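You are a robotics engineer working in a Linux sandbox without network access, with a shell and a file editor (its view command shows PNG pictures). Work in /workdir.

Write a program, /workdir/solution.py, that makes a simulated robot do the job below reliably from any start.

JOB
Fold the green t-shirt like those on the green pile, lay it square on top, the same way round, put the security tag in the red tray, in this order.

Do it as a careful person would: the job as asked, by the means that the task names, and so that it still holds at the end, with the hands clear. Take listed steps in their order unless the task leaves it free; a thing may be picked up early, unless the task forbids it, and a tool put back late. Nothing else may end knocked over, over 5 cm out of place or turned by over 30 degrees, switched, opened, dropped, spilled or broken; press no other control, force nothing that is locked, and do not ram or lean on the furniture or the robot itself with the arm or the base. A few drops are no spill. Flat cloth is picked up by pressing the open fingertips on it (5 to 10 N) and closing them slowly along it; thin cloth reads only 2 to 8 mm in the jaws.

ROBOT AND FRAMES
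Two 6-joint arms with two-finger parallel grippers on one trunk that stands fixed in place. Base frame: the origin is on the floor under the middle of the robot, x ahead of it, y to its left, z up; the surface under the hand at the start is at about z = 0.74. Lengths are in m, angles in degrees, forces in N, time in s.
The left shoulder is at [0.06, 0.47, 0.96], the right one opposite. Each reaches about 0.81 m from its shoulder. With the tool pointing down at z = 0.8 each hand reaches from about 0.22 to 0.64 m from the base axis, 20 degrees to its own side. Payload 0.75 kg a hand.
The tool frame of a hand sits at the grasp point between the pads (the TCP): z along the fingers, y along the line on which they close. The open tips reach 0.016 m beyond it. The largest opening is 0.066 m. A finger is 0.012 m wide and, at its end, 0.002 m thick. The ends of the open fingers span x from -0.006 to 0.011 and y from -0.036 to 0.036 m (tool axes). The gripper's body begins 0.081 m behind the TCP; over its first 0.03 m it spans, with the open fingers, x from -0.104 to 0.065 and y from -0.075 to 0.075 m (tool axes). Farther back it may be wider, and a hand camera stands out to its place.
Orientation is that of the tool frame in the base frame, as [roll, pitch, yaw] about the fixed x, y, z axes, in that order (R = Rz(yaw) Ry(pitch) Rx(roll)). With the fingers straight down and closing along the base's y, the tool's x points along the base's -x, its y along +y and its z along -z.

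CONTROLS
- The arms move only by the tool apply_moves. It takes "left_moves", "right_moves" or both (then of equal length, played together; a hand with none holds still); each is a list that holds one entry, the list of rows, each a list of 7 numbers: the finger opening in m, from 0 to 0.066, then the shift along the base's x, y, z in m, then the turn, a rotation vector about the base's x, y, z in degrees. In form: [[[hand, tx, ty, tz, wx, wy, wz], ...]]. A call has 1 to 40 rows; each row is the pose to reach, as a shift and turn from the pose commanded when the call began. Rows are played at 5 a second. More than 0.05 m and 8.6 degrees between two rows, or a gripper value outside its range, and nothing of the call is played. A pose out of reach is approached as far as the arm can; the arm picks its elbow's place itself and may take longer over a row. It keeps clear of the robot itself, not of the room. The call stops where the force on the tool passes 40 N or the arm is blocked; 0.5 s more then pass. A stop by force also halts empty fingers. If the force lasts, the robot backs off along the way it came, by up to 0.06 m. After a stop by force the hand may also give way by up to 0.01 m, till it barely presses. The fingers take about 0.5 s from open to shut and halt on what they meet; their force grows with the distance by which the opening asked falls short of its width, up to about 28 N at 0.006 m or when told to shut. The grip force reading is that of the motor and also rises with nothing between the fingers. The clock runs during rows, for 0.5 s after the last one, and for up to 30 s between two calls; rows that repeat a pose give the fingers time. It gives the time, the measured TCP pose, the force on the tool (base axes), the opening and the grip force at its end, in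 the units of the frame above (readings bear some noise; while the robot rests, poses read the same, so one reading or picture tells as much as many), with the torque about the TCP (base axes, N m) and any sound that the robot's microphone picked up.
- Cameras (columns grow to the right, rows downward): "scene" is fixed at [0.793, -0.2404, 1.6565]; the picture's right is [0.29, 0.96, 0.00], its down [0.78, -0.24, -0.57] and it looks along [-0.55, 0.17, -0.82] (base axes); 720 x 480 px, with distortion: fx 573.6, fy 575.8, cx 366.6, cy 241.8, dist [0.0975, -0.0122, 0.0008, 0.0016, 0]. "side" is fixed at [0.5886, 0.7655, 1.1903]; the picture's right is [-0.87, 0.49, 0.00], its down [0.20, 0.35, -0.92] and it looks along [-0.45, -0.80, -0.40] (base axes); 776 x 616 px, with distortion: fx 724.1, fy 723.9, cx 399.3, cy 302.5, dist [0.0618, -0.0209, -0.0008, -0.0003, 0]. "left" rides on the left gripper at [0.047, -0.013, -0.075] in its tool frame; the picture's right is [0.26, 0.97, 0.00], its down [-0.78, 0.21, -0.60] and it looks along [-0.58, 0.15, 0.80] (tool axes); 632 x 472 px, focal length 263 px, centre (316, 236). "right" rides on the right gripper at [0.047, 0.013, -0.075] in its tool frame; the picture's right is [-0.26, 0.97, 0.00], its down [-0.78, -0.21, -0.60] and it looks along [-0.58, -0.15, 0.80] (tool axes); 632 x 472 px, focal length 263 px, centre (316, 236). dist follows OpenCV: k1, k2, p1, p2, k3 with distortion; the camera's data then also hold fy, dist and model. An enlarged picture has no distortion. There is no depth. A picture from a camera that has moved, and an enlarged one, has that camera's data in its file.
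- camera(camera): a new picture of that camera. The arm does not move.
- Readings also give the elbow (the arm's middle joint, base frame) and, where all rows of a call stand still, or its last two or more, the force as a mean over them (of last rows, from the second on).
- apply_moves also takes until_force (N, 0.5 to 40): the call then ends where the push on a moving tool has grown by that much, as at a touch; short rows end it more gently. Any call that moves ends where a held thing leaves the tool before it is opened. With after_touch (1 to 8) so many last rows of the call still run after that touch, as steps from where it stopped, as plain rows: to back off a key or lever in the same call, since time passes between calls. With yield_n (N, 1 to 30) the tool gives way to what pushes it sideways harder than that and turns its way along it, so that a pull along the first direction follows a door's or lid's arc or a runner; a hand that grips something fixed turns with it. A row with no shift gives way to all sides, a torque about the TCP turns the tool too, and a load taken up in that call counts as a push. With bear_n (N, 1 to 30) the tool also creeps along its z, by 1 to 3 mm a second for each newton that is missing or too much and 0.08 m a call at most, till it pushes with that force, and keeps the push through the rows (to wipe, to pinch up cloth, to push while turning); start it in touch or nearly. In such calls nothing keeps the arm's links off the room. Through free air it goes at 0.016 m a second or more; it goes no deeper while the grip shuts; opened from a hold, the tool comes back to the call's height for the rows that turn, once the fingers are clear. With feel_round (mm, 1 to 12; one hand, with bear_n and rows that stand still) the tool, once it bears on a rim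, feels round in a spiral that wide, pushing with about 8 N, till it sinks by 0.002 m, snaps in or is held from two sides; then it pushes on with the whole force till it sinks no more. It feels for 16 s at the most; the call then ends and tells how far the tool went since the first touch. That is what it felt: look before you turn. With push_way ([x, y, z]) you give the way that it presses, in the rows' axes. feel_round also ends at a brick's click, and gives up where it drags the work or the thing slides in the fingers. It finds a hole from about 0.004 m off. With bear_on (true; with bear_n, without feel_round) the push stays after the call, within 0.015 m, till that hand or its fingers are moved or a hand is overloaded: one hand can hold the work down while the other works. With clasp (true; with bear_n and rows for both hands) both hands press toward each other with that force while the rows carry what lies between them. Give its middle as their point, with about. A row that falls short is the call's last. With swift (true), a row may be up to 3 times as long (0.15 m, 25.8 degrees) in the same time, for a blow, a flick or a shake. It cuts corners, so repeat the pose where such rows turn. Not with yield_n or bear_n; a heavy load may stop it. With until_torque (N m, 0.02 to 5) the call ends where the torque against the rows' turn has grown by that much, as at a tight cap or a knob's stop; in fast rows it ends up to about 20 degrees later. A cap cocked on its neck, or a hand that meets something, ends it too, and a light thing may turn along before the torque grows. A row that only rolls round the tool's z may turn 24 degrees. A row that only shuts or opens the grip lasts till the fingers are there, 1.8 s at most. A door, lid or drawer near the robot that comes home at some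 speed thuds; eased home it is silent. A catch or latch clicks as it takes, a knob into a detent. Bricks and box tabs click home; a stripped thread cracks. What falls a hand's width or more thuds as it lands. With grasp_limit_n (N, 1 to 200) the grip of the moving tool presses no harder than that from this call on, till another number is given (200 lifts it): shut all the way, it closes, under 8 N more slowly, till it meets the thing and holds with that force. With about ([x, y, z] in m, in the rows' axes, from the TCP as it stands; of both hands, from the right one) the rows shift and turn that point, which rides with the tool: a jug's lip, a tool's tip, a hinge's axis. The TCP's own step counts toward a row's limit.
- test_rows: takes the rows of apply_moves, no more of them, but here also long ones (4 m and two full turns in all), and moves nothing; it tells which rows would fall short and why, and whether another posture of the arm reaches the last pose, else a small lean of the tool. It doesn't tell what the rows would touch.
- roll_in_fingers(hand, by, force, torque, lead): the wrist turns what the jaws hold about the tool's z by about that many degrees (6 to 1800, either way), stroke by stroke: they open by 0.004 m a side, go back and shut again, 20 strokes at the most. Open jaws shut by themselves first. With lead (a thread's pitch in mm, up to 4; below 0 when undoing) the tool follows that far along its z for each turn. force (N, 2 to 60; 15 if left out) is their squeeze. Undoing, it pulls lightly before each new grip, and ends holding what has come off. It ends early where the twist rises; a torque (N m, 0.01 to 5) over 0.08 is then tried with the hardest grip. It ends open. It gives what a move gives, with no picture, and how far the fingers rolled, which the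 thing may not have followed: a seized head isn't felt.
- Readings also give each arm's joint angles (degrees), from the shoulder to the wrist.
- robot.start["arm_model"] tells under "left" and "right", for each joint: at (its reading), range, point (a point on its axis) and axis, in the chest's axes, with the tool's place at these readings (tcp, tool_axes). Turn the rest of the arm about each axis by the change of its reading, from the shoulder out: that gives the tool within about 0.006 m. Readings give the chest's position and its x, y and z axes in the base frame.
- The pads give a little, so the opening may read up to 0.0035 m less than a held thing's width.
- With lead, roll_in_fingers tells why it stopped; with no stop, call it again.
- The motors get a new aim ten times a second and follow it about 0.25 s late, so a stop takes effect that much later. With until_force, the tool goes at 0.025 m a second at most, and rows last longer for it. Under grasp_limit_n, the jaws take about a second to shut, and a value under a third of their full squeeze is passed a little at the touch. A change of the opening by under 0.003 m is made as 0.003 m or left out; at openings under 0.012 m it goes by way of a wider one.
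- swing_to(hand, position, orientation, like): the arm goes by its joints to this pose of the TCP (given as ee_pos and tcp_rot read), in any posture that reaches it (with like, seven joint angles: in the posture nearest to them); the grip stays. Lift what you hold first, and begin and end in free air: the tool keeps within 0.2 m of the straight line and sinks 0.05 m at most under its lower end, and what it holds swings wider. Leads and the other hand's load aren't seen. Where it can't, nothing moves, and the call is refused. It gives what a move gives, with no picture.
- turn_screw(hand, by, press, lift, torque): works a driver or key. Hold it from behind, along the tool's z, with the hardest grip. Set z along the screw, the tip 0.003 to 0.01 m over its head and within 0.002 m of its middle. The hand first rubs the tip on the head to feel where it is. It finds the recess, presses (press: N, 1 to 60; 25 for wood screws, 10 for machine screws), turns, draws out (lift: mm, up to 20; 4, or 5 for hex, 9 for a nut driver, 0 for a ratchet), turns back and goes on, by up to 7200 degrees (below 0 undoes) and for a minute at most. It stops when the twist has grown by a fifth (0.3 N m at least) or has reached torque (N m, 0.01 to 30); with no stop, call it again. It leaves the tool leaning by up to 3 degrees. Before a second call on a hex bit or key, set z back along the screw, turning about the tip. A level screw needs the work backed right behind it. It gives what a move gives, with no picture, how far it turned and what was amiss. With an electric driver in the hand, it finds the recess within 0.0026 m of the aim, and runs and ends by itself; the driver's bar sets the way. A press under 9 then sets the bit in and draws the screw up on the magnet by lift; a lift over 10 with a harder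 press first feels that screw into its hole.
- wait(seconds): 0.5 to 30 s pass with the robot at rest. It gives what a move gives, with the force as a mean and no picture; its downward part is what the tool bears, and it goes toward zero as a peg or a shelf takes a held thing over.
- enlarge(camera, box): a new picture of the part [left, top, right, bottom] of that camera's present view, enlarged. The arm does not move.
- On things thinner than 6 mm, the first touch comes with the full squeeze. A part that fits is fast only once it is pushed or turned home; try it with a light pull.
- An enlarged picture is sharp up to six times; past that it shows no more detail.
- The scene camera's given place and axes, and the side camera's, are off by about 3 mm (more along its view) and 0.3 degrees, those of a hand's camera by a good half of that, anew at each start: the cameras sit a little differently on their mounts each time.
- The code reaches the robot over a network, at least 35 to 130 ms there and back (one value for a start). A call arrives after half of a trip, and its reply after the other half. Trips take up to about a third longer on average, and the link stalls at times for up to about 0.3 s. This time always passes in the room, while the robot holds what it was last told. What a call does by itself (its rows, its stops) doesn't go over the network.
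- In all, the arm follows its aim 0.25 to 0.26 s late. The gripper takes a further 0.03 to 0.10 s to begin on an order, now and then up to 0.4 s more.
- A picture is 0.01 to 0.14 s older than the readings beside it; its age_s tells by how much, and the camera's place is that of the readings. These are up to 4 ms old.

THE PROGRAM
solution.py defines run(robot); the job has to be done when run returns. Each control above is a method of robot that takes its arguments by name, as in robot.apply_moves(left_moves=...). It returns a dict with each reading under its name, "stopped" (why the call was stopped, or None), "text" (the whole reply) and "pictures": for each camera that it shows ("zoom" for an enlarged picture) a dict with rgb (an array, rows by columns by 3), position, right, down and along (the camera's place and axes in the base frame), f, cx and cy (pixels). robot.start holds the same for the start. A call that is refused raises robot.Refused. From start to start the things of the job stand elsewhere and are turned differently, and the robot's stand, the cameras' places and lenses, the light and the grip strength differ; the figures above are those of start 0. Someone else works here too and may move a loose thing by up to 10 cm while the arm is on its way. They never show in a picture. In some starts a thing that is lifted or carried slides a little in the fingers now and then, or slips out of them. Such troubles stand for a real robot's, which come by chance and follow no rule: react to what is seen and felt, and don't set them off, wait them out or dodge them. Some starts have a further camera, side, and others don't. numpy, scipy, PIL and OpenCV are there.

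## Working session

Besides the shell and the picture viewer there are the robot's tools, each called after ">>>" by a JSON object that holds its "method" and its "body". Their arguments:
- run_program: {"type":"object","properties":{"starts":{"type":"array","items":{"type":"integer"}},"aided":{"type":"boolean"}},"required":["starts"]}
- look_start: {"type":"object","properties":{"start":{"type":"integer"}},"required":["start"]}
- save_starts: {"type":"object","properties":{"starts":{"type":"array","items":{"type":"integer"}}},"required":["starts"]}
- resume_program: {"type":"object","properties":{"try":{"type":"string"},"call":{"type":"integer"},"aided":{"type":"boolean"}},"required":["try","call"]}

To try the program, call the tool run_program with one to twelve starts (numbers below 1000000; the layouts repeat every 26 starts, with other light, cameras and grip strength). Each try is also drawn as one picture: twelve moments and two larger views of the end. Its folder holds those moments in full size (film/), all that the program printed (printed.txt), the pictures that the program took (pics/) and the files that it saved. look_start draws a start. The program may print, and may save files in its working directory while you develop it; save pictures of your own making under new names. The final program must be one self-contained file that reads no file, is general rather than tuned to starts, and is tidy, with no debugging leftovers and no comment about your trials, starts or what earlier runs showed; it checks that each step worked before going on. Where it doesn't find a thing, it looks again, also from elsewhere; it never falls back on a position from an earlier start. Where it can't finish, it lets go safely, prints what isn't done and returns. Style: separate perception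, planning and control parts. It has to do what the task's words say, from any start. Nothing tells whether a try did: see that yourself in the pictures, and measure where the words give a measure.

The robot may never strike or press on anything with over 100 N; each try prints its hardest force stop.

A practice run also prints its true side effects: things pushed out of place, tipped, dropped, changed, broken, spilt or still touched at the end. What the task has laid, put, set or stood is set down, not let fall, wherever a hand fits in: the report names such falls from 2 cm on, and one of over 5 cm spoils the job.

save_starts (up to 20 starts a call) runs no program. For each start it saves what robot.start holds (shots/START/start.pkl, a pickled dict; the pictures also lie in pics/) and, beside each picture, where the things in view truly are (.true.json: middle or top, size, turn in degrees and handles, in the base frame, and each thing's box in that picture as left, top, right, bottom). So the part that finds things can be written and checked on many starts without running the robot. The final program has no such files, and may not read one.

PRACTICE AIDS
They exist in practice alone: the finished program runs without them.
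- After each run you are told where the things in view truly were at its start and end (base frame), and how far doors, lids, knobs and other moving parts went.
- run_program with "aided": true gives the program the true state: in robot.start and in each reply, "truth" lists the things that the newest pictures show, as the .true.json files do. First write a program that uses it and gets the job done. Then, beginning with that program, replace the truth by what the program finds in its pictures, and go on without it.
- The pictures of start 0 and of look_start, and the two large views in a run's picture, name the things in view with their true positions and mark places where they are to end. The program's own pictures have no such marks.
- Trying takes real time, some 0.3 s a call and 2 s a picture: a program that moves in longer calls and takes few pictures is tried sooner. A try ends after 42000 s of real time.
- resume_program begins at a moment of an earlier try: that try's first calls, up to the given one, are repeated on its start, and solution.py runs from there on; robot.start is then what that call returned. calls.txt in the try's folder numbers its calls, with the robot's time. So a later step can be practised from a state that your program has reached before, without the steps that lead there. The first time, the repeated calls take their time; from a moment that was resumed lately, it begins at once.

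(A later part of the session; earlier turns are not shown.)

```bash
cd /workdir && cat src/c_plan.py
```

```text
# ======================================================================
# Planning: postures
# ======================================================================

Pinch = namedtuple("Pinch", "hand spot yaw lean cost goal", defaults=(None,))
Hold = namedtuple("Hold", "tip yaw lean lean_to", defaults=(None, 0.0, None))
Box = namedtuple("Box", "frame size top")
GRIPPER_BODY = np.array([at(point, z) for z, corners in
                         ((-0.081, [(-0.104, -0.075), (-0.104, 0.075), (0.065, 0.075), (0.065, -0.075), (-0.104, -0.075)]),
                          (-0.06, [(0.07, -0.035), (0.07, 0.035)])) for point in along_path(corners, 0.03)])
OPEN_FINGERS = np.array([(0.0, side * y, z) for side in (1, -1) for y, z in ((0.036, TIP), (0.05, -0.02))])
STAND_X = 0.195             # the gripper's body has to stay ahead of the robot's stand
NEAREST_X = 0.27            # and so do fingertips that are low and close along x
PILE_GYRATION = 0.08        # the mean distance of the pile's friction from its middle


def looking(position, target, yaw, inset=3.0):
    """The tool pose at a position that has a target some degrees inside the clear part of its camera's picture."""
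    sight = np.asarray(target) - position
    lean = np.degrees(np.arctan2(np.hypot(sight[0], sight[1]), -sight[2]))
    return Pose(np.asarray(position, float), tool(yaw, lean, bearing(sight)) @ rot_y(inset))


def drawn_in(hand, point, radius):
    """A point, drawn toward a hand's shoulder until it lies within a radius of it."""
    beyond = max(distance(point[:2], SHOULDER[hand][:2]) - radius, 0.0)
    return np.asarray(point, float) - at(beyond * direction(heading(hand, point)), 0.0)


def overhead_poses(pile):
    """Poses of the right hand whose camera looks down on the whole of the pile."""
    return [looking(drawn_in("right", at(placed([along, -0.04], pile), 1.13), 0.48), at(pile, PILE_TOP), pile[2] - 90.0, 7.0)
            for along in (-0.07, 0.05)]


def survey_poses(hand):
    """Varied postures from which a hand's camera sees the table."""
    side = SIDE[hand]
    places = (((0.34, 0.16, 1.17), (0.42, 0.05), 0), ((0.30, 0.34, 1.12), (0.48, 0.15), -35),
              ((0.34, 0.52, 1.15), (0.38, 0.35), 10), ((0.52, 0.46, 1.12), (0.60, 0.42), 0),
              ((0.50, 0.26, 1.06), (0.47, 0.28), -45), ((0.40, 0.30, 1.05), (0.38, 0.12), 25),
              ((0.45, 0.17, 1.15), (0.62, 0.08), 0))
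    poses = [looking(np.array([p[0], side * p[1], p[2]]), at((t[0], side * t[1]), TABLE_Z), side * yaw)
             for p, t, yaw in places]
    return poses + [carrying(hand, np.array([0.46, side * y, 1.09]), -98.0 * side, lean) for y, lean in ((0.21, 0.0), (0.36, 20.0))]


def tip_pose(tip, R):
    return Pose(np.asarray(tip, float) - TIP * R[:, 2], R)


def pinch_at(hand, spot, yaws=None, slack=90.0, z=TABLE_Z, best_lean=5.0):
    """The Pinch with both fingertips on a spot that is turned within slack of one of some yaws; None if out of reach."""
    outward = heading(hand, spot)
    if distance(spot, SHOULDER[hand][:2]) > 0.76:
        return None
    options = []
    for wish in (outward, outward + 180.0) if yaws is None else yaws:
        for off in np.arange(-slack, slack + 0.1, 10.0):
            turn = wrap(wish + off - outward)
            if abs(turn) < 125.0:
                options += [(abs(lean - best_lean) / 30.0 + abs(off) / slack + abs(turn) / 300.0, outward + turn, lean)
                            for lean in np.arange(-30.0, 45.1, 5.0)]
    for cost, yaw, lean in sorted(options):
        if min(leeway(hand, tip_pose(at(spot, height), tool(yaw, lean))) for height in (z - 0.003, z + 0.04)) > 1.0:
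            return Pinch(hand, at(spot, z), yaw, lean, cost)
    return None


def pinch_pair(spots, closing, z=TABLE_Z):
    """Pinches of both hands that close along a heading and lean apart as far as the grippers need; or None."""
    needed = (0.225 - distance(*spots.values())) / 0.0022
    for best_lean in np.arange(5.0, 40.1, 5.0):
        pinches = [pinch_at(hand, spots[hand], [closing - 90.0 * SIDE[hand]], 30.0, z, best_lean) for hand in HANDS]
        if None not in pinches and sum(pinch.lean for pinch in pinches) >= needed:
            return pinches
    return None


def leaning_apart(hand, tip, axis, ahead=0.0):
    """The Hold at a point that closes along an axis, its fingers pointing toward the other hand and ahead."""
    for inward in (30.0, 25.0, 20.0, 15.0):
        lean = np.array([ahead, -SIDE[hand] * inward])
        hold = Hold(tip, axis - 90.0 * SIDE[hand], float(np.linalg.norm(lean)), axis + bearing(lean))
        if leeway(hand, carrying(hand, *hold)) > 1.0:
            break
    return hold


def pressing(start, end, z, turn=0.0):
    """The nearer hand and its poses, fingertips level, that go from one point to another as they turn."""
    _, hand, outward = min(max((distance(point, SHOULDER[hand][:2]), hand, heading(hand, point)) for point in (start, end))
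                                for hand in HANDS)
    poses = []
    for part in np.linspace(0.0, 1.0, 5):
        options = [tip_pose(at(start + (end - start) * part, z), tool(outward + (part - 0.5) * turn, lean))
                   for lean in np.arange(0.0, 45.1, 5.0)]
        options = [pose for pose in options if min(leeway(hand, pose), leeway(hand, Pose(pose.p + 0.03 * UP, pose.R))) > 2.0]
        if not options:
            raise Trouble("a thing to be slid is out of reach")
        poses.append(options[0])
    return hand, poses


def shoving(frame, point, normal):
    """The right hand's pose, low at a point of a frame, that faces along a normal; None if it does not fit."""
    for lean in (15.0, 10.0, 5.0, 0.0):
        pose = tip_pose(at(placed(point, frame), TABLE_Z + 0.013), tool(frame[2] + normal, lean))
        if leeway("right", pose) > 2.0 and (GRIPPER_BODY @ pose.R[0]).min() + pose.p[0] > STAND_X:
            return pose
    return None


def pile_push(pile, goal, tag):
    """The frame nearest to a goal that a push on a side takes the pile to, and the hand's poses; None if none helps.

    The pile follows the two fingertips as long as the force that its motion asks for passes between them."""
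    def error(frame):
        return distance(frame[:2], goal[:2]) + abs(wrap(frame[2] - goal[2])) / 500.0

    options = []
    for normal, slant, length, turn in product((0, -90, 90), range(-30, 31, 10), np.geomspace(0.015, 0.17, 9), range(-30, 31, 5)):
        depth, width = np.array(PILE_SIZE if normal == 0 else PILE_SIZE[::-1]) / 2
        lever = -(depth * np.sin(np.radians(slant)) + PILE_GYRATION ** 2 * np.radians(turn) / length) / np.cos(np.radians(slant))
        frames = [frame_from(np.r_[part * length * direction(normal + slant + part * turn / 2), part * turn], pile)
                  for part in ((0.0, 0.33, 0.67, 1.0) if abs(lever) < width - 0.025 else ())]
        if frames and error(frames[-1]) < error(pile) - 0.008:
            points = [placed([out - depth, np.clip(lever, 0.05 - width, width - 0.05)], (0.0, 0.0, normal)) for out in (-0.03, -0.002)]
            options.append((error(frames[-1]) + 0.1 * abs(lever), frames, points, normal))
    for _, frames, (outside, touch), normal in sorted(options, key=lambda option: option[0]):
        way = [(pile, outside)] + [(frame, touch) for frame in frames] + [(frames[-1], outside)]
        poses = [shoving(frame, point, normal) for frame, point in way]
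        if (None not in poses and min(distance(pose.p[:2], tag[:2]) for pose in poses) > TAG_RADIUS + 0.045
                and gap(hull(rectangle(*PILE_SIZE, frames[1]), rectangle(*PILE_SIZE, frames[-1])), tag[None, :2]) > TAG_RADIUS):
            return frames[-1], poses
    return None


def reaches(hand, tip):
    return leeway(hand, carrying(hand, tip, heading(hand, tip))) > 1.0


def carrying(hand, tip, yaw, lean=0.0, lean_to=None):
    return within_reach(hand, tip, tool(yaw, lean, lean_to))


def raised(hand, pose, by, aside=(0.0, 0.0)):
    """A pose that much higher, drawn toward the shoulder as far as the reach asks."""
    inward = -at(direction(heading(hand, pose.p)), 0.0)
    poses = [Pose(pose.p + at(aside, by) + back * inward, pose.R) for back in np.arange(0.0, by + 0.01, 0.005)]
    return max(poses, key=lambda pose: min(leeway(hand, pose), 2.0))


def within_reach(hand, tip, wish):
    """The pose with the fingertips at a point, leaning outward from the one wished as far as the reach asks."""
    outward = heading(hand, tip)
    best, most = None, -np.inf
    for tilt in sorted(np.arange(-40.0, 111.0, 5.0), key=abs):
        pose = tip_pose(tip, turn_matrix(at(-across(direction(outward)), 0.0) * tilt) @ wish)
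        room = min(leeway(hand, pose), 1000.0 * (clearance(pose) - TABLE_Z))
        if room > 3.0:
            return pose
        shortfall = room - 1000.0 * max(0.0, distance(pose.p - WRIST * pose.R[:, 2], SHOULDER[hand]) - 0.6)
        if shortfall > most:
            best, most = pose, shortfall
    return best


def clearance(pose):
    """The height of the lowest point of the gripper's body and camera."""
    return float((GRIPPER_BODY @ pose.R[2]).min() + pose.p[2])


def crowding(pose, box):
    """How far the gripper and its open fingers come into the room around a Box, or into the robot's stand."""
    points = np.vstack([GRIPPER_BODY, OPEN_FINGERS]) @ pose.R.T + pose.p
    outside = (np.abs(seen_from(points[:, :2], box.frame)) - np.array(box.size[:2]) / 2).max(1)
    return max(np.minimum(0.025 - outside, box.top + 0.008 - points[:, 2]).max(), STAND_X - points[:, 0].min(), 0.0)


def grasp_postures(hand, places):
    """A lean, and a yaw for each place, in which a hand fits there.

    A place is a spot on the table, the Boxes around it and the heading along which to close, or None."""
    def cost(spot, boxes, closing, yaw, lean):
        pose = tip_pose(at(spot, TABLE_Z), tool(yaw, lean))
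        off = 0.0 if closing is None else abs((yaw - closing) % 180.0 - 90.0)
        return (200.0 * sum(crowding(pose, box) for box in boxes) + max(0.0, 3.0 - leeway(hand, pose))
                + abs(lean) / 60.0 + off / 40.0 + abs(yaw - heading(hand, spot)) / 400.0)

    options = []
    for lean in (0.0, 10.0, 20.0, 30.0, -15.0):
        best = [min((cost(*place, yaw, lean), yaw) for yaw in heading(hand, place[0]) + np.arange(-120.0, 121.0, 15.0))
                for place in places]
        options.append((sum(item[0] for item in best), lean, [item[1] for item in best]))
    return min(options)[1:]


def arc(start, end, rise, count=6):
    """Points on a flattened half circle from one point to another."""
    return [start + (end - start) * (1 - np.cos(angle)) / 2 + UP * rise * np.sin(angle)
            for angle in np.linspace(0.0, np.pi, count + 1)[1:]]


# ======================================================================
# Planning: the use of the table
# ======================================================================

SHIRT_OUTLINE = both_halves(HALF_SHIRT)
BODY_OUTLINE = both_halves(HALF_SHIRT[[0, 1, 2, 3, 4, 7, 8, 9]])
TABLE_LENGTH = 1.29
FOOT = PILE_SIZE[0] / 2 + 0.04      # the hanging package is let down this far ahead of the middle of the pile


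def hull(*polygons):
    return cv2.convexHull(np.vstack(polygons).astype(np.float32))[:, 0].astype(float)


def gap(polygon, other):
    """The least distance from a polygon to the outline of another; negative where they overlap."""
    contour = np.asarray(polygon, np.float32) * 1000.0
    return min(-cv2.pointPolygonTest(contour, tuple(1000.0 * point), True)
               for point in along_path(np.vstack([other, other[:1]]))) / 1000.0


class Table:
    """Where the shirt is worked on, and where the other things stand meanwhile."""

    def __init__(self, near_edge, left_edge):
        self.near, self.left, self.right = near_edge, left_edge, left_edge - TABLE_LENGTH
        self.y = min(max(0.015, self.right + 0.55), left_edge - 0.41)
        hem = max(near_edge + 0.012, NEAREST_X) if near_edge < 0.285 else NEAREST_X
        self.spread = np.array([hem + SHIRT_LENGTH, self.y, 0.0])
        self.turning = np.array([max(0.385, near_edge + 0.145), self.y + 0.13, -38.0])
        self.lifting = np.r_[max(0.385, near_edge + 0.08), self.turning[1:]]
        self.swept = hull(placed(SHIRT_OUTLINE, self.spread), rectangle(0.02, 0.38, (NEAREST_X, self.y, 0.0)))

    def tray_berth(self, tray):
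        """Where the tray is out of the shirt's way; None if it is so already."""
        if tray[1] > self.y and gap(hull(self.swept, self.turning[:2] + 0.15 * RIM), rectangle(*TRAY_SIZE[:2], tray)) > 0.04:
            return None
        return np.array([max(self.near + 0.1, 0.33), min(self.left - 0.07, self.y + 0.38), 0.0])

    def pile_berth(self, pile):
        """Where the pile is out of the shirt's way: as near its place as may be."""
        for y in np.arange(pile[1], min(pile[1], self.right + 0.125) - 0.005, -0.01):
            berth = np.array([pile[0], y, pile[2]])
            if gap(self.swept, rectangle(*PILE_SIZE, berth)) > 0.025:
                break
        return berth

    def pile_dock(self, pile, package=None, pinch=None):
        """The nearest place for the pile at which both hands can lay the folded shirt on it.

        It leaves room for the package, a polygon, and for the right hand's Pinch on it."""
        package = rectangle(*PILE_SIZE, self.lifting) if package is None else package
        nearest = max(self.near + 0.105, 0.412)
        places = [np.array([x, y, yaw]) for x in nearest + np.arange(0.0, 0.1, 0.02) for y in np.arange(-0.24, -0.1, 0.01)
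                  for yaw in {max(pile[2], least) for least in (-10.0, 0.0, 10.0)}]

        def shortfall(place):
            reach = distance(placed([FOOT, 0.07], place), SHOULDER["left"][:2])
            crowded = crowding(tip_pose(pinch.spot, tool(pinch.yaw, pinch.lean)), Box(place, PILE_SIZE, PILE_TOP)) if pinch else 0.0
            return max(reach - 0.735, 0.0) + crowded + max(0.03 - gap(package, rectangle(*PILE_SIZE, place)), 0.0)

        return min(places, key=lambda place: 20.0 * shortfall(place) + distance(place[:2], pile[:2])
                   + abs(place[2] - pile[2]) / 150.0)

    def tag_berth(self, tag, piles):
        """The nearest spot where the tag is clear of the shirt and of the pile's way; None if it is so already."""
        taken = (self.swept, hull(*[rectangle(PILE_SIZE[0] + 0.03, PILE_SIZE[1] + 0.03, pile) for pile in piles]))

        def room(spot):
            return min(gap(polygon, spot + TAG_RADIUS * RIM) for polygon in taken)

        if room(tag[:2]) > 0.025:
            return None
        spots = [np.array([x, y]) for x in np.arange(max(self.near + 0.04, 0.29), 0.6, 0.02)
                 for y in np.arange(max(self.right + 0.05, -0.75), -0.25, 0.02)]
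        return min(spots, key=lambda spot: 20.0 * max(0.045 - room(spot), 0.0) + distance(spot, tag[:2]))

    def tag_leg(self, tag, tray, pile):
        """The hand that moves the tag next, and whereto: the tray, or a spot where the other hand takes over."""
        def reach(hand, spot):
            return distance(spot[:2], SHOULDER[hand][:2])

        both = {hand: max(reach(hand, tag), reach(hand, tray)) for hand in HANDS}
        if min(both.values()) < 0.655:
            return min(both, key=both.get), tray
        taken = (rectangle(*PILE_SIZE, pile), rectangle(*TRAY_SIZE[:2], tray))
        spots = [np.array([x, y]) for x in np.arange(max(self.near + 0.06, 0.31), 0.5, 0.02) for y in np.arange(-0.14, 0.15, 0.02)]
        return min(HANDS, key=lambda hand: reach(hand, tag)), min(spots, key=lambda spot: (
            max(max(reach(hand, spot) for hand in HANDS), 0.56)
            + sum(3.0 * max(wish - gap(polygon, spot + TAG_RADIUS * RIM), 0.0) for polygon, wish in zip(taken, (0.1, 0.04)))))

    def tag_way(self, hand, start, goal, pile, tray):
        """Points low over the table that lead round the pile if there is room, and else over it; both are Boxes."""
        outline, corners = rectangle(*PILE_SIZE, pile.frame), rectangle(PILE_SIZE[0] + 0.13, PILE_SIZE[1] + 0.13, pile.frame)
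        usable = [corner for corner in corners
                  if corner[0] > max(self.near + 0.02, NEAREST_X + 0.01) and distance(corner, SHOULDER[hand][:2]) < 0.69]
        ways = [np.array([start[:2], *via, goal[:2]])
                for via in [[]] + [[a] for a in usable] + [[a, b] for a in usable for b in usable if a is not b]]
        least = min(0.05, gap(outline, ways[0][:1]) - 0.002)
        way = min((way for way in ways if gap(outline, np.vstack([way, way[::-1]])) > least),
                  key=lambda way: np.linalg.norm(np.diff(way, axis=0), axis=1).sum(), default=None)
        if way is None:
            return [at(point, pile.top + 0.02) for point in ways[0]]
        rim = rectangle(*TRAY_SIZE[:2], tray.frame)
        return [at(point, tray.top + 0.022 if gap(rim, point[None]) < 0.1 else TABLE_Z + 0.028) for point in along_path(way, 0.04)]


# ======================================================================
# Planning: how the shirt is folded
# ======================================================================

SLEEVE, HEM, ANYWHERE = (-0.22, 0.0, -0.12, 0.35), (-0.6, -0.3, -0.39, 0.8), (-0.6, 0.0, -0.2, 0.0)


def farthest_for_both(y, span, z):
    """The largest x at which both hands reach their ends of a span."""
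    return next((x for x in np.arange(0.74, 0.4, -0.01)
                 if all(reaches(hand, np.array([x, y + SIDE[hand] * span / 2, z])) for hand in HANDS)), 0.4)


def hem_pinches(cloth, hem):
    """Pinches at both corners of the spread shirt's hem."""
    corners = {hand: cloth.corner(np.r_[placed([0.0, SIDE[hand] * HEM_WIDTH / 2], hem), hem[2]],
                                  np.array([-1.0, SIDE[hand]])) for hand in HANDS}
    return pinch_pair({hand: placed([0.01, -0.02 * SIDE[hand]], (*corners[hand], hem[2])) for hand in HANDS}, hem[2])


def end_spots(cloth, frame, u, way, inset):
    """Spots in a frame, just inside both corners of the end of a strip that lies one way from u."""
    spots = {}
    for hand in HANDS:
        v = cloth.edge(frame, (u, 0.0), (0.0, SIDE[hand]))[1] - 0.022 * SIDE[hand]
        spots[hand] = cloth.edge(frame, (u - 0.04 * way, v), (way, 0.0)) - [inset * way, 0.0]
    return spots


def side_fold(cloth, frame, side, part, near_edge):
    """A list with the Pinch and goal that fold in what stands out on a part of one side; empty if nothing does."""
    low, high, best, weight = part
    local = seen_from(cloth.outline, frame)
    out = np.where((low < local[:, 0]) & (local[:, 0] < high) & (cloth.outline[:, 0] > near_edge + 0.018),
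                   side * local[:, 1] - FOLD, -1.0)
    if out.max() < 0.014:
        return []
    merit = out - weight * np.abs(local[:, 0] - best)
    options = []
    for index in [i for i in np.argsort(-merit) if out[i] > 0.4 * out.max()][:240:4]:
        spot = cloth.outline[index] + 0.011 * cloth.inward(cloth.outline[index])
        u, v = seen_from(spot, frame)
        depth = 2 * FOLD + 0.005 - side * v
        if u < -0.25:
            u, depth = max(u - 0.02 * (part is HEM), 0.012 - SHIRT_LENGTH), min(depth, 0.038)
        for back in (0.0, 0.015, 0.03):
            goal = placed([u - back, side * depth], frame)
            goal[0] = max(goal[0], NEAREST_X)
            for hand in HANDS:
                pinch = reaches(hand, at(goal, TABLE_Z + 0.03)) and pinch_at(hand, spot, (frame[2], frame[2] + 180.0), 60.0)
                if pinch:
                    strain = max(0.0, distance(goal, SHOULDER[hand][:2]) - 0.62)
                    options.append((0.008 * pinch.cost + 0.15 * strain + 0.4 * back - merit[index], pinch._replace(goal=goal)))
        if len(options) > 12:
            break
    if not options:
        raise Trouble("a side of the shirt is out of reach")
    return [min(options, key=lambda option: option[0])[1]]


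def sleeve_tuck(frame, side, reach):
    """The same for the end of a sleeve that lay turned in, reached out only so far, and points outward after the fold."""
    end = min(2 * FOLD + HALF_SHIRT[:, 1].max() - 2 * reach, FOLD)
    if end < FOLD - 0.035:
        return []
    pinch = pinch_at("left" if side > 0 else "right", placed([-0.115, side * (end - 0.018)], frame), (frame[2],), 60.0)
    return [pinch._replace(goal=placed([-0.12, side * 0.025], frame))] if pinch else []


def end_pinches(cloth, frame, u, way, inset, nearest=NEAREST_X):
    """Pinches of both hands at the corners of the end of a strip; None if there are none."""
    spots = {hand: placed(spot, frame) for hand, spot in end_spots(cloth, frame, u, way, inset).items()}
    return pinch_pair({hand: np.maximum(spot, [nearest, -1.0]) for hand, spot in spots.items()}, frame[2])


def half_fold(cloth, frame, pinches):
    """The Holds by which both hands take the hem that they pinch over to the shoulders."""
    hems, shoulders = end_spots(cloth, frame, -0.38, -1, 0.01), end_spots(cloth, frame, -0.07, 1, 0.024)
    held = {pinch.hand: seen_from(pinch.spot[:2], frame) for pinch in pinches}
    overhang = np.mean([held[hand][0] - hems[hand][0] for hand in HANDS])
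    middle, half = (shoulders["left"] + shoulders["right"]) / 2 - [overhang, 0.0], (held["left"][1] - held["right"][1]) / 2
    back = np.clip(placed(middle, frame)[0] - 0.645, 0.0, 0.1)
    paths = {}
    for hand in HANDS:
        start = at(np.maximum(placed(held[hand] - [back, 0.0], frame), [NEAREST_X + 0.004, -1.0]), TABLE_Z + 0.015)
        goal = at(placed(middle + [-back, SIDE[hand] * half], frame), TABLE_Z + 0.025)
        paths[hand] = [leaning_apart(hand, point, frame[2]) for point in [start] + arc(start, goal, 0.15, 8)]
    return paths


def onto_pile(package, size, pinches, pile):
    """The Holds by which both hands lift a package by its crease, let it down beyond the pile and draw it onto that."""
    left, right = (seen_from(pinch.spot[:2], package) for pinch in pinches)
    (u, v), (skew, half) = (left + right) / 2, (left - right) / 2
    length = size[0] / 2 + u
    high, low = PILE_TOP + length + 0.02, TABLE_Z + length + 0.005
    end = PILE_SIZE[0] / 2 - length - 0.003
    between = np.r_[(placed([u - 0.3 * length, v], package) + placed([FOOT, 0.0], pile)) / 2, (package[2] + pile[2]) / 2]
    # Each stage holds a frame, the place of the hands in it, and the angle by which the held end has been turned over.
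    path = ([(package, u - back * length, v, TABLE_Z + rise * length, over)
             for back, rise, over in ((0.02, 0.2, 30), (0.15, 0.65, 70), (0.4, 1.0, 90))]
            + [(package, u - 0.3 * length, v, high, 90), (between, 0.0, 0.0, high, 90)]
            + [(pile, along, v + SIDEWAYS, z, over) for along, z, over in (
                (FOOT, high, 90), (FOOT, low, 90), (0.05, low - 0.005, 110), (-0.03, PILE_TOP + 0.1, 125),
                (end + 0.012, PILE_TOP + 0.04, 160), (end, PILE_TOP + 0.012, 180))])

    def hold(hand, frame, u, v, z, over):
        ahead, above = SIDE[hand] * skew * direction(over)
        return leaning_apart(hand, at(placed([u + ahead, v + SIDE[hand] * half], frame), z + above), frame[2])

    return {hand: [hold(hand, *stage) for stage in path] for hand in HANDS}


def collar_offset(top, pile):
    """How far to the left of the pile's middle line the collar of its top shirt lies."""
    return seen_from(placed([PILE_SIZE[0] / 2, 0.0], top), pile)[1]


def collar_pull(top, pile):
    """The Pinch at a shoulder of the top shirt, with the goal that draws its collar onto the pile's middle line."""
    spot = np.array([0.055, -0.05 * np.sign(collar_offset(top, pile))])
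    pinch = pinch_at("right", placed(spot, top), (pile[2], pile[2] + 90.0), 30.0, STACK_TOP - 0.012)
    return pinch and pinch._replace(goal=placed(spot * [1.0, 1.1] + [seen_from(top[:2], pile)[0], 0.0], pile))


SIDEWAYS = 0.0
```

```bash
cd /workdir && cat src/d_control.py
```

```text
# ======================================================================
# Control: the arms and the cameras
# ======================================================================

Step = namedtuple("Step", "p R grip speed", defaults=(None, None, None, 0.24))
ROW_TIME = 0.2


class Arms:
    """Moves the hands to true poses and keeps track of what they were last told."""

    def __init__(self, robot, calibration):
        self.robot, self.calibration = robot, calibration
        self.state = robot.start
        self.aim = {hand: self.read(hand) for hand in HANDS}
        self.grip = {hand: OPEN for hand in HANDS}

    def read(self, hand):
        turn = Rotation.from_euler("xyz", self.state[hand + "_tcp_rot"], degrees=True)
        return Pose(np.array(self.state[hand + "_ee_pos"]), turn.as_matrix())

    def pose(self, hand):
        return self.calibration.arms[hand].true(self.read(hand))

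    def goal(self, hand):
        return self.calibration.arms[hand].true(self.aim[hand])

    def tip(self, hand):
        pose = self.pose(hand)
        return pose.p + TIP * pose.R[:, 2]

    def width(self, hand):
        return self.state[hand + "_width"]

    def rows(self, steps):
        """Read-frame poses and openings, row by row, for lists of steps that the hands take together."""
        poses = {hand: self.goal(hand) for hand in steps}
        rows = {hand: [] for hand in steps}
        for together in zip(*steps.values()):
            count, legs = 1, {}
            for hand, step in zip(steps, together):
                start = poses[hand]
                end = Pose(start.p if step.p is None else np.asarray(step.p, float),
                           start.R if step.R is None else step.R)
                turn = turn_vector(end.R @ start.R.T)
                count = max(count, distance(end.p, start.p) / (step.speed * ROW_TIME), np.linalg.norm(turn) / 7.8)
                legs[hand], poses[hand] = (start, end.p - start.p, turn), end
                if step.grip is not None:
                    self.grip[hand] = step.grip
            count = int(np.ceil(count - 1e-6))
            for hand, (start, shift, turn) in legs.items():
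                for part in np.arange(1, count + 1) / count:
                    pose = Pose(start.p + shift * part, turn_matrix(turn * part) @ start.R)
                    rows[hand].append((self.calibration.arms[hand].read(pose), self.grip[hand]))
        return self.spaced(rows)

    def spaced(self, rows):
        """The same rows, with more between those that lie too far apart."""
        result = {hand: [] for hand in rows}
        last = {hand: self.aim[hand] for hand in rows}
        for together in zip(*rows.values()):
            legs = {hand: (pose.p - last[hand].p, turn_vector(pose.R @ last[hand].R.T), grip)
                    for hand, (pose, grip) in zip(rows, together)}
            count = max(int(max(np.linalg.norm(shift) / 0.0498, np.linalg.norm(turn) / 8.5)) + 1
                        for shift, turn, _ in legs.values())
            for hand, (shift, turn, grip) in legs.items():
                result[hand] += [(Pose(last[hand].p + shift * part, turn_matrix(turn * part) @ last[hand].R), grip)
                                 for part in np.arange(1, count + 1) / count]
                last[hand] = result[hand][-1][0]
        return result

    def move(self, steps, **options):
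        """Plays {hand: [Step, ...]}; returns why it stopped, or None."""
        rows = self.rows(steps)
        for first in range(0, len(next(iter(rows.values()))), 40):
            moves = {hand + "_moves": [[[float(grip), *map(float, pose.p - self.aim[hand].p),
                                         *map(float, turn_vector(pose.R @ self.aim[hand].R.T))]
                                        for pose, grip in rows[hand][first:first + 40]]] for hand in rows}
            self.state = self.robot.apply_moves(**moves, **options)
            self.aim.update({hand: rows[hand][first:first + 40][-1][0] for hand in rows})
            stopped = self.state["stopped"]
            if not stopped and "bear_n" not in options and any(distance(self.aim[hand].p, self.read(hand).p) > 0.06 for hand in rows):
                stopped = "a hand fell short of its pose"
            for hand in rows:
                self.take_up(hand, 1.0 if stopped or "bear_n" in options else 0.4)
            if stopped:
                return stopped
        return None

    def take_up(self, hand, share):
        """Moves the pose that a hand is believed to be told toward the one that it reads."""
        aim, read = self.aim[hand], self.read(hand)
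        self.aim[hand] = Pose(aim.p + share * (read.p - aim.p),
                              turn_matrix(share * turn_vector(read.R @ aim.R.T)) @ aim.R)

    def go(self, hand, *steps, **options):
        return self.move({hand: list(steps)}, **options)


class Eyes:
    """Takes pictures and gives them their true camera poses."""

    def __init__(self, robot, arms, calibration):
        self.robot, self.arms, self.calibration = robot, arms, calibration
        self.fixed = [name for name in ("scene", "side") if name in robot.start["pictures"]]
        self.fingers = {}

    def view(self, name):
        picture = self.robot.camera(camera=name)["pictures"][name]
        view = View(name, picture, self.arms.read(name) if name in HANDS else None)
        view.pose = self.calibration.camera(view)
        if name in self.fingers:
            view.hide(self.fingers[name])
        return view

    def learn_fingers(self, views):
        """The open fingers are what stays dark in all pictures of a hand's camera."""
        for hand in HANDS:
            own = [view for view in views if view.name == hand]
            dark = np.max([view.image.max(2) for view in own], axis=0) < 0.45
            self.fingers[hand] = grown(opened(dark, 2), 4)
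            for view in own:
                view.hide(self.fingers[hand])


def to(pose, grip=None, speed=0.24):
    return Step(pose.p, pose.R, grip, speed)


class Hands:
    """What the hands do with things: look at them, pinch, carry and let go."""

    SAFE_Z = TABLE_Z + 0.14

    def __init__(self, arms, eyes):
        self.arms, self.eyes = arms, eyes
        self.yaw = {hand: 0.0 for hand in HANDS}
        self.holding = set()

    def must(self, steps, **options):
        stopped = self.arms.move(steps, **options)
        if stopped:
            raise Trouble(stopped)

    def travel(self, poses, grip=OPEN):
        """Takes empty hands to poses, rising clear of the table's things first."""
        steps = {}
        for hand, pose in poses.items():
            now = self.arms.goal(hand)
            tip = now.p + TIP * now.R[:, 2]
            low = tip[2] < self.SAFE_Z - 0.01
            steps[hand] = [to(raised(hand, now, self.SAFE_Z - tip[2]) if low else now),
                           to(pose, grip[hand] if isinstance(grip, dict) else grip)]
        self.must(steps)

    def resting(self, hand):
        return carrying(hand, np.array([0.33, 0.4 * SIDE[hand], 1.06]), 0.0)

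    def idle(self):
        """The resting poses of the hands that hold no cloth."""
        return {hand: self.resting(hand) for hand in HANDS if hand not in self.holding}

    def views(self, holds):
        """Pictures from hands that stand as some Holds say."""
        return self.views_from({hand: carrying(hand, drawn_in(hand, hold.tip, 0.62), *hold[1:]) for hand, hold in holds.items()})

    def views_from(self, poses):
        self.travel({**self.idle(), **poses})
        return [self.eyes.view(hand) for hand in poses]

    def hover(self, pinches, opening):
        """Brings hands over their spots while an idle hand gets out of the way; returns what they see."""
        poses = self.idle()
        for pinch in pinches:
            poses[pinch.hand] = carrying(pinch.hand, pinch.spot + 0.1 * UP, pinch.yaw, pinch.lean)
            self.yaw[pinch.hand] = pinch.yaw
        self.travel(poses, {hand: opening if hand in [p.hand for p in pinches] else OPEN for hand in poses})
        return [self.eyes.view(pinch.hand) for pinch in pinches]

    def pinch(self, pinches, opening, draw=(0.0, 0.0)):
        """Presses the open fingertips on cloth and closes them slowly along it; lets go again unless all hold.

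        The hands begin behind their spots and move by draw as they close."""
        self.must({p.hand: [to(tip_pose(p.spot + at(-np.asarray(draw), height), tool(p.yaw, p.lean)), None, speed)
                            for height, speed in ((0.035, 0.2), (0.003, 0.1))] for p in pinches})
        closing = ((1, 0), (1, 0), (1, 0.25), (0.75, 0.5), (0.5, 0.75), (0.25, 1), (0, 1), (0, 1))[not any(draw):]
        stopped = self.arms.move({p.hand: [Step(self.arms.goal(p.hand).p + drawn * at(draw, 0.0), grip=part * opening)
                                           for part, drawn in closing] for p in pinches}, bear_n=6, push_way=[0, 0, -1])
        hands = {p.hand for p in pinches}
        self.holding |= hands
        if not stopped and min(self.arms.width(hand) for hand in hands) > 0.001:
            return True
        self.release(opening=opening, hands=hands)
        return False

    def check_hold(self):
        for hand in self.holding:
            if self.arms.width(hand) < 0.001:
                raise Trouble(f"the {hand} hand holds no cloth")

    def carry(self, paths, speed=0.24, **options):
        """Moves holding hands through lists of Holds, or of points for their fingertips."""
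        steps = {hand: [] for hand in paths}
        for hand, path in paths.items():
            for hold in path:
                hold = hold if isinstance(hold, Hold) else Hold(hold)
                self.yaw[hand] = self.yaw[hand] if hold.yaw is None else hold.yaw
                steps[hand].append(to(carrying(hand, np.asarray(hold.tip, float), self.yaw[hand], *hold[2:]), None, speed))
        self.must(steps, **options)
        self.check_hold()

    def release(self, away=(0.0, 0.0), opening=0.026, hands=None):
        """Opens holding hands and draws them off the cloth."""
        hands = hands or self.holding
        self.holding = self.holding - hands
        self.must({hand: [Step(grip=opening), Step(), Step(self.arms.goal(hand).p + at(away, 0.012), speed=0.1),
                          to(raised(hand, self.arms.goal(hand), 0.1, away))] for hand in hands})

    def let_go(self):
        """After trouble: lowers over the table what the hands may still hold, opens them and lifts them clear."""
        tips = {hand: self.arms.tip(hand) for hand in self.holding if self.arms.width(hand) > 0.001}
        lowered = {hand: [to(carrying(hand, at(np.maximum(tip[:2], [0.42, -1.0]), STACK_TOP), self.yaw[hand]))]
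                   for hand, tip in tips.items() if tip[2] > STACK_TOP + 0.02}
        if lowered:
            self.arms.move(lowered)
        self.holding = set()
        self.arms.move({hand: [Step(grip=0.056), Step(), to(raised(hand, self.arms.goal(hand), 0.05))] for hand in HANDS},
                       grasp_limit_n=200)

    def slide(self, start, end, z, turn=0.0):
        """Presses the open fingertips on a soft thing of height z and slides and turns it on the table."""
        hand, poses = pressing(np.asarray(start[:2]), np.asarray(end[:2]), z, turn)
        self.travel({**self.idle(), hand: raised(hand, poses[0], 0.1)})
        self.must({hand: [to(raised(hand, poses[0], 0.03)), to(poses[0], None, 0.08)]})
        self.must({hand: [Step()] * 3 + [to(pose, None, 0.1) for pose in poses[1:]] + [Step()]},
                  bear_n=4, push_way=[0, 0, -1])
        self.must({hand: [to(raised(hand, self.arms.goal(hand), height), None, 0.15) for height in (0.03, 0.1)]})

    def push(self, hand, poses):
        """Lowers the open hand beside a thing, takes it through some poses and lifts it out."""
        self.travel({**self.idle(), hand: raised(hand, poses[0], 0.13)})
        self.must({hand: [to(raised(hand, poses[0], 0.1))]})
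        self.settle(hand, poses[0])
        self.must({hand: [to(pose, None, 0.07) for pose in poses[1:-1]] + [Step(), to(poses[-1], None, 0.1),
                                                                           to(raised(hand, poses[-1], 0.13), None, 0.15)]})

    def settle(self, hand, pose):
        """Takes a hand to a pose, and then takes out what it comes to rest short of it."""
        self.must({hand: [to(pose, None, 0.12), Step()]})
        for _ in range(2):
            if distance(self.arms.pose(hand).p, pose.p) > 0.002:
                self.arms.take_up(hand, 1.0)
                self.must({hand: [to(pose), Step()]})

    def grasp(self, hand, hold, least):
        """Lowers the open hand about a rigid thing, closes it gently and checks that it holds it."""
        self.settle(hand, carrying(hand, *hold))
        self.yaw[hand] = hold.yaw
        self.must({hand: [Step(grip=0.0), Step()]}, grasp_limit_n=15)
        if self.arms.width(hand) < least:
            raise Trouble(f"the {hand} hand closed on nothing")

    def bring(self, hand, holds, speed=0.15):
        """Carries a rigid thing through some Holds and checks that it is still held."""
        width = self.arms.width(hand)
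        self.must({hand: [to(carrying(hand, *hold), None, speed) for hold in holds]})
        if self.arms.width(hand) < min(0.5 * width, width - 0.001):
            raise Trouble(f"the {hand} hand lost what it held")

    def set_down(self, hand, hold, opening):
        """Lowers a rigid thing until it stands, opens the hand and lifts it off."""
        self.must({hand: [to(carrying(hand, *hold), None, 0.08), Step()]})
        self.must({hand: [Step()] * 3}, bear_n=1, push_way=[0, 0, -1])
        self.must({hand: [Step(grip=opening), Step(), to(raised(hand, self.arms.goal(hand), 0.06), None, 0.15)]},
                  grasp_limit_n=200)
```

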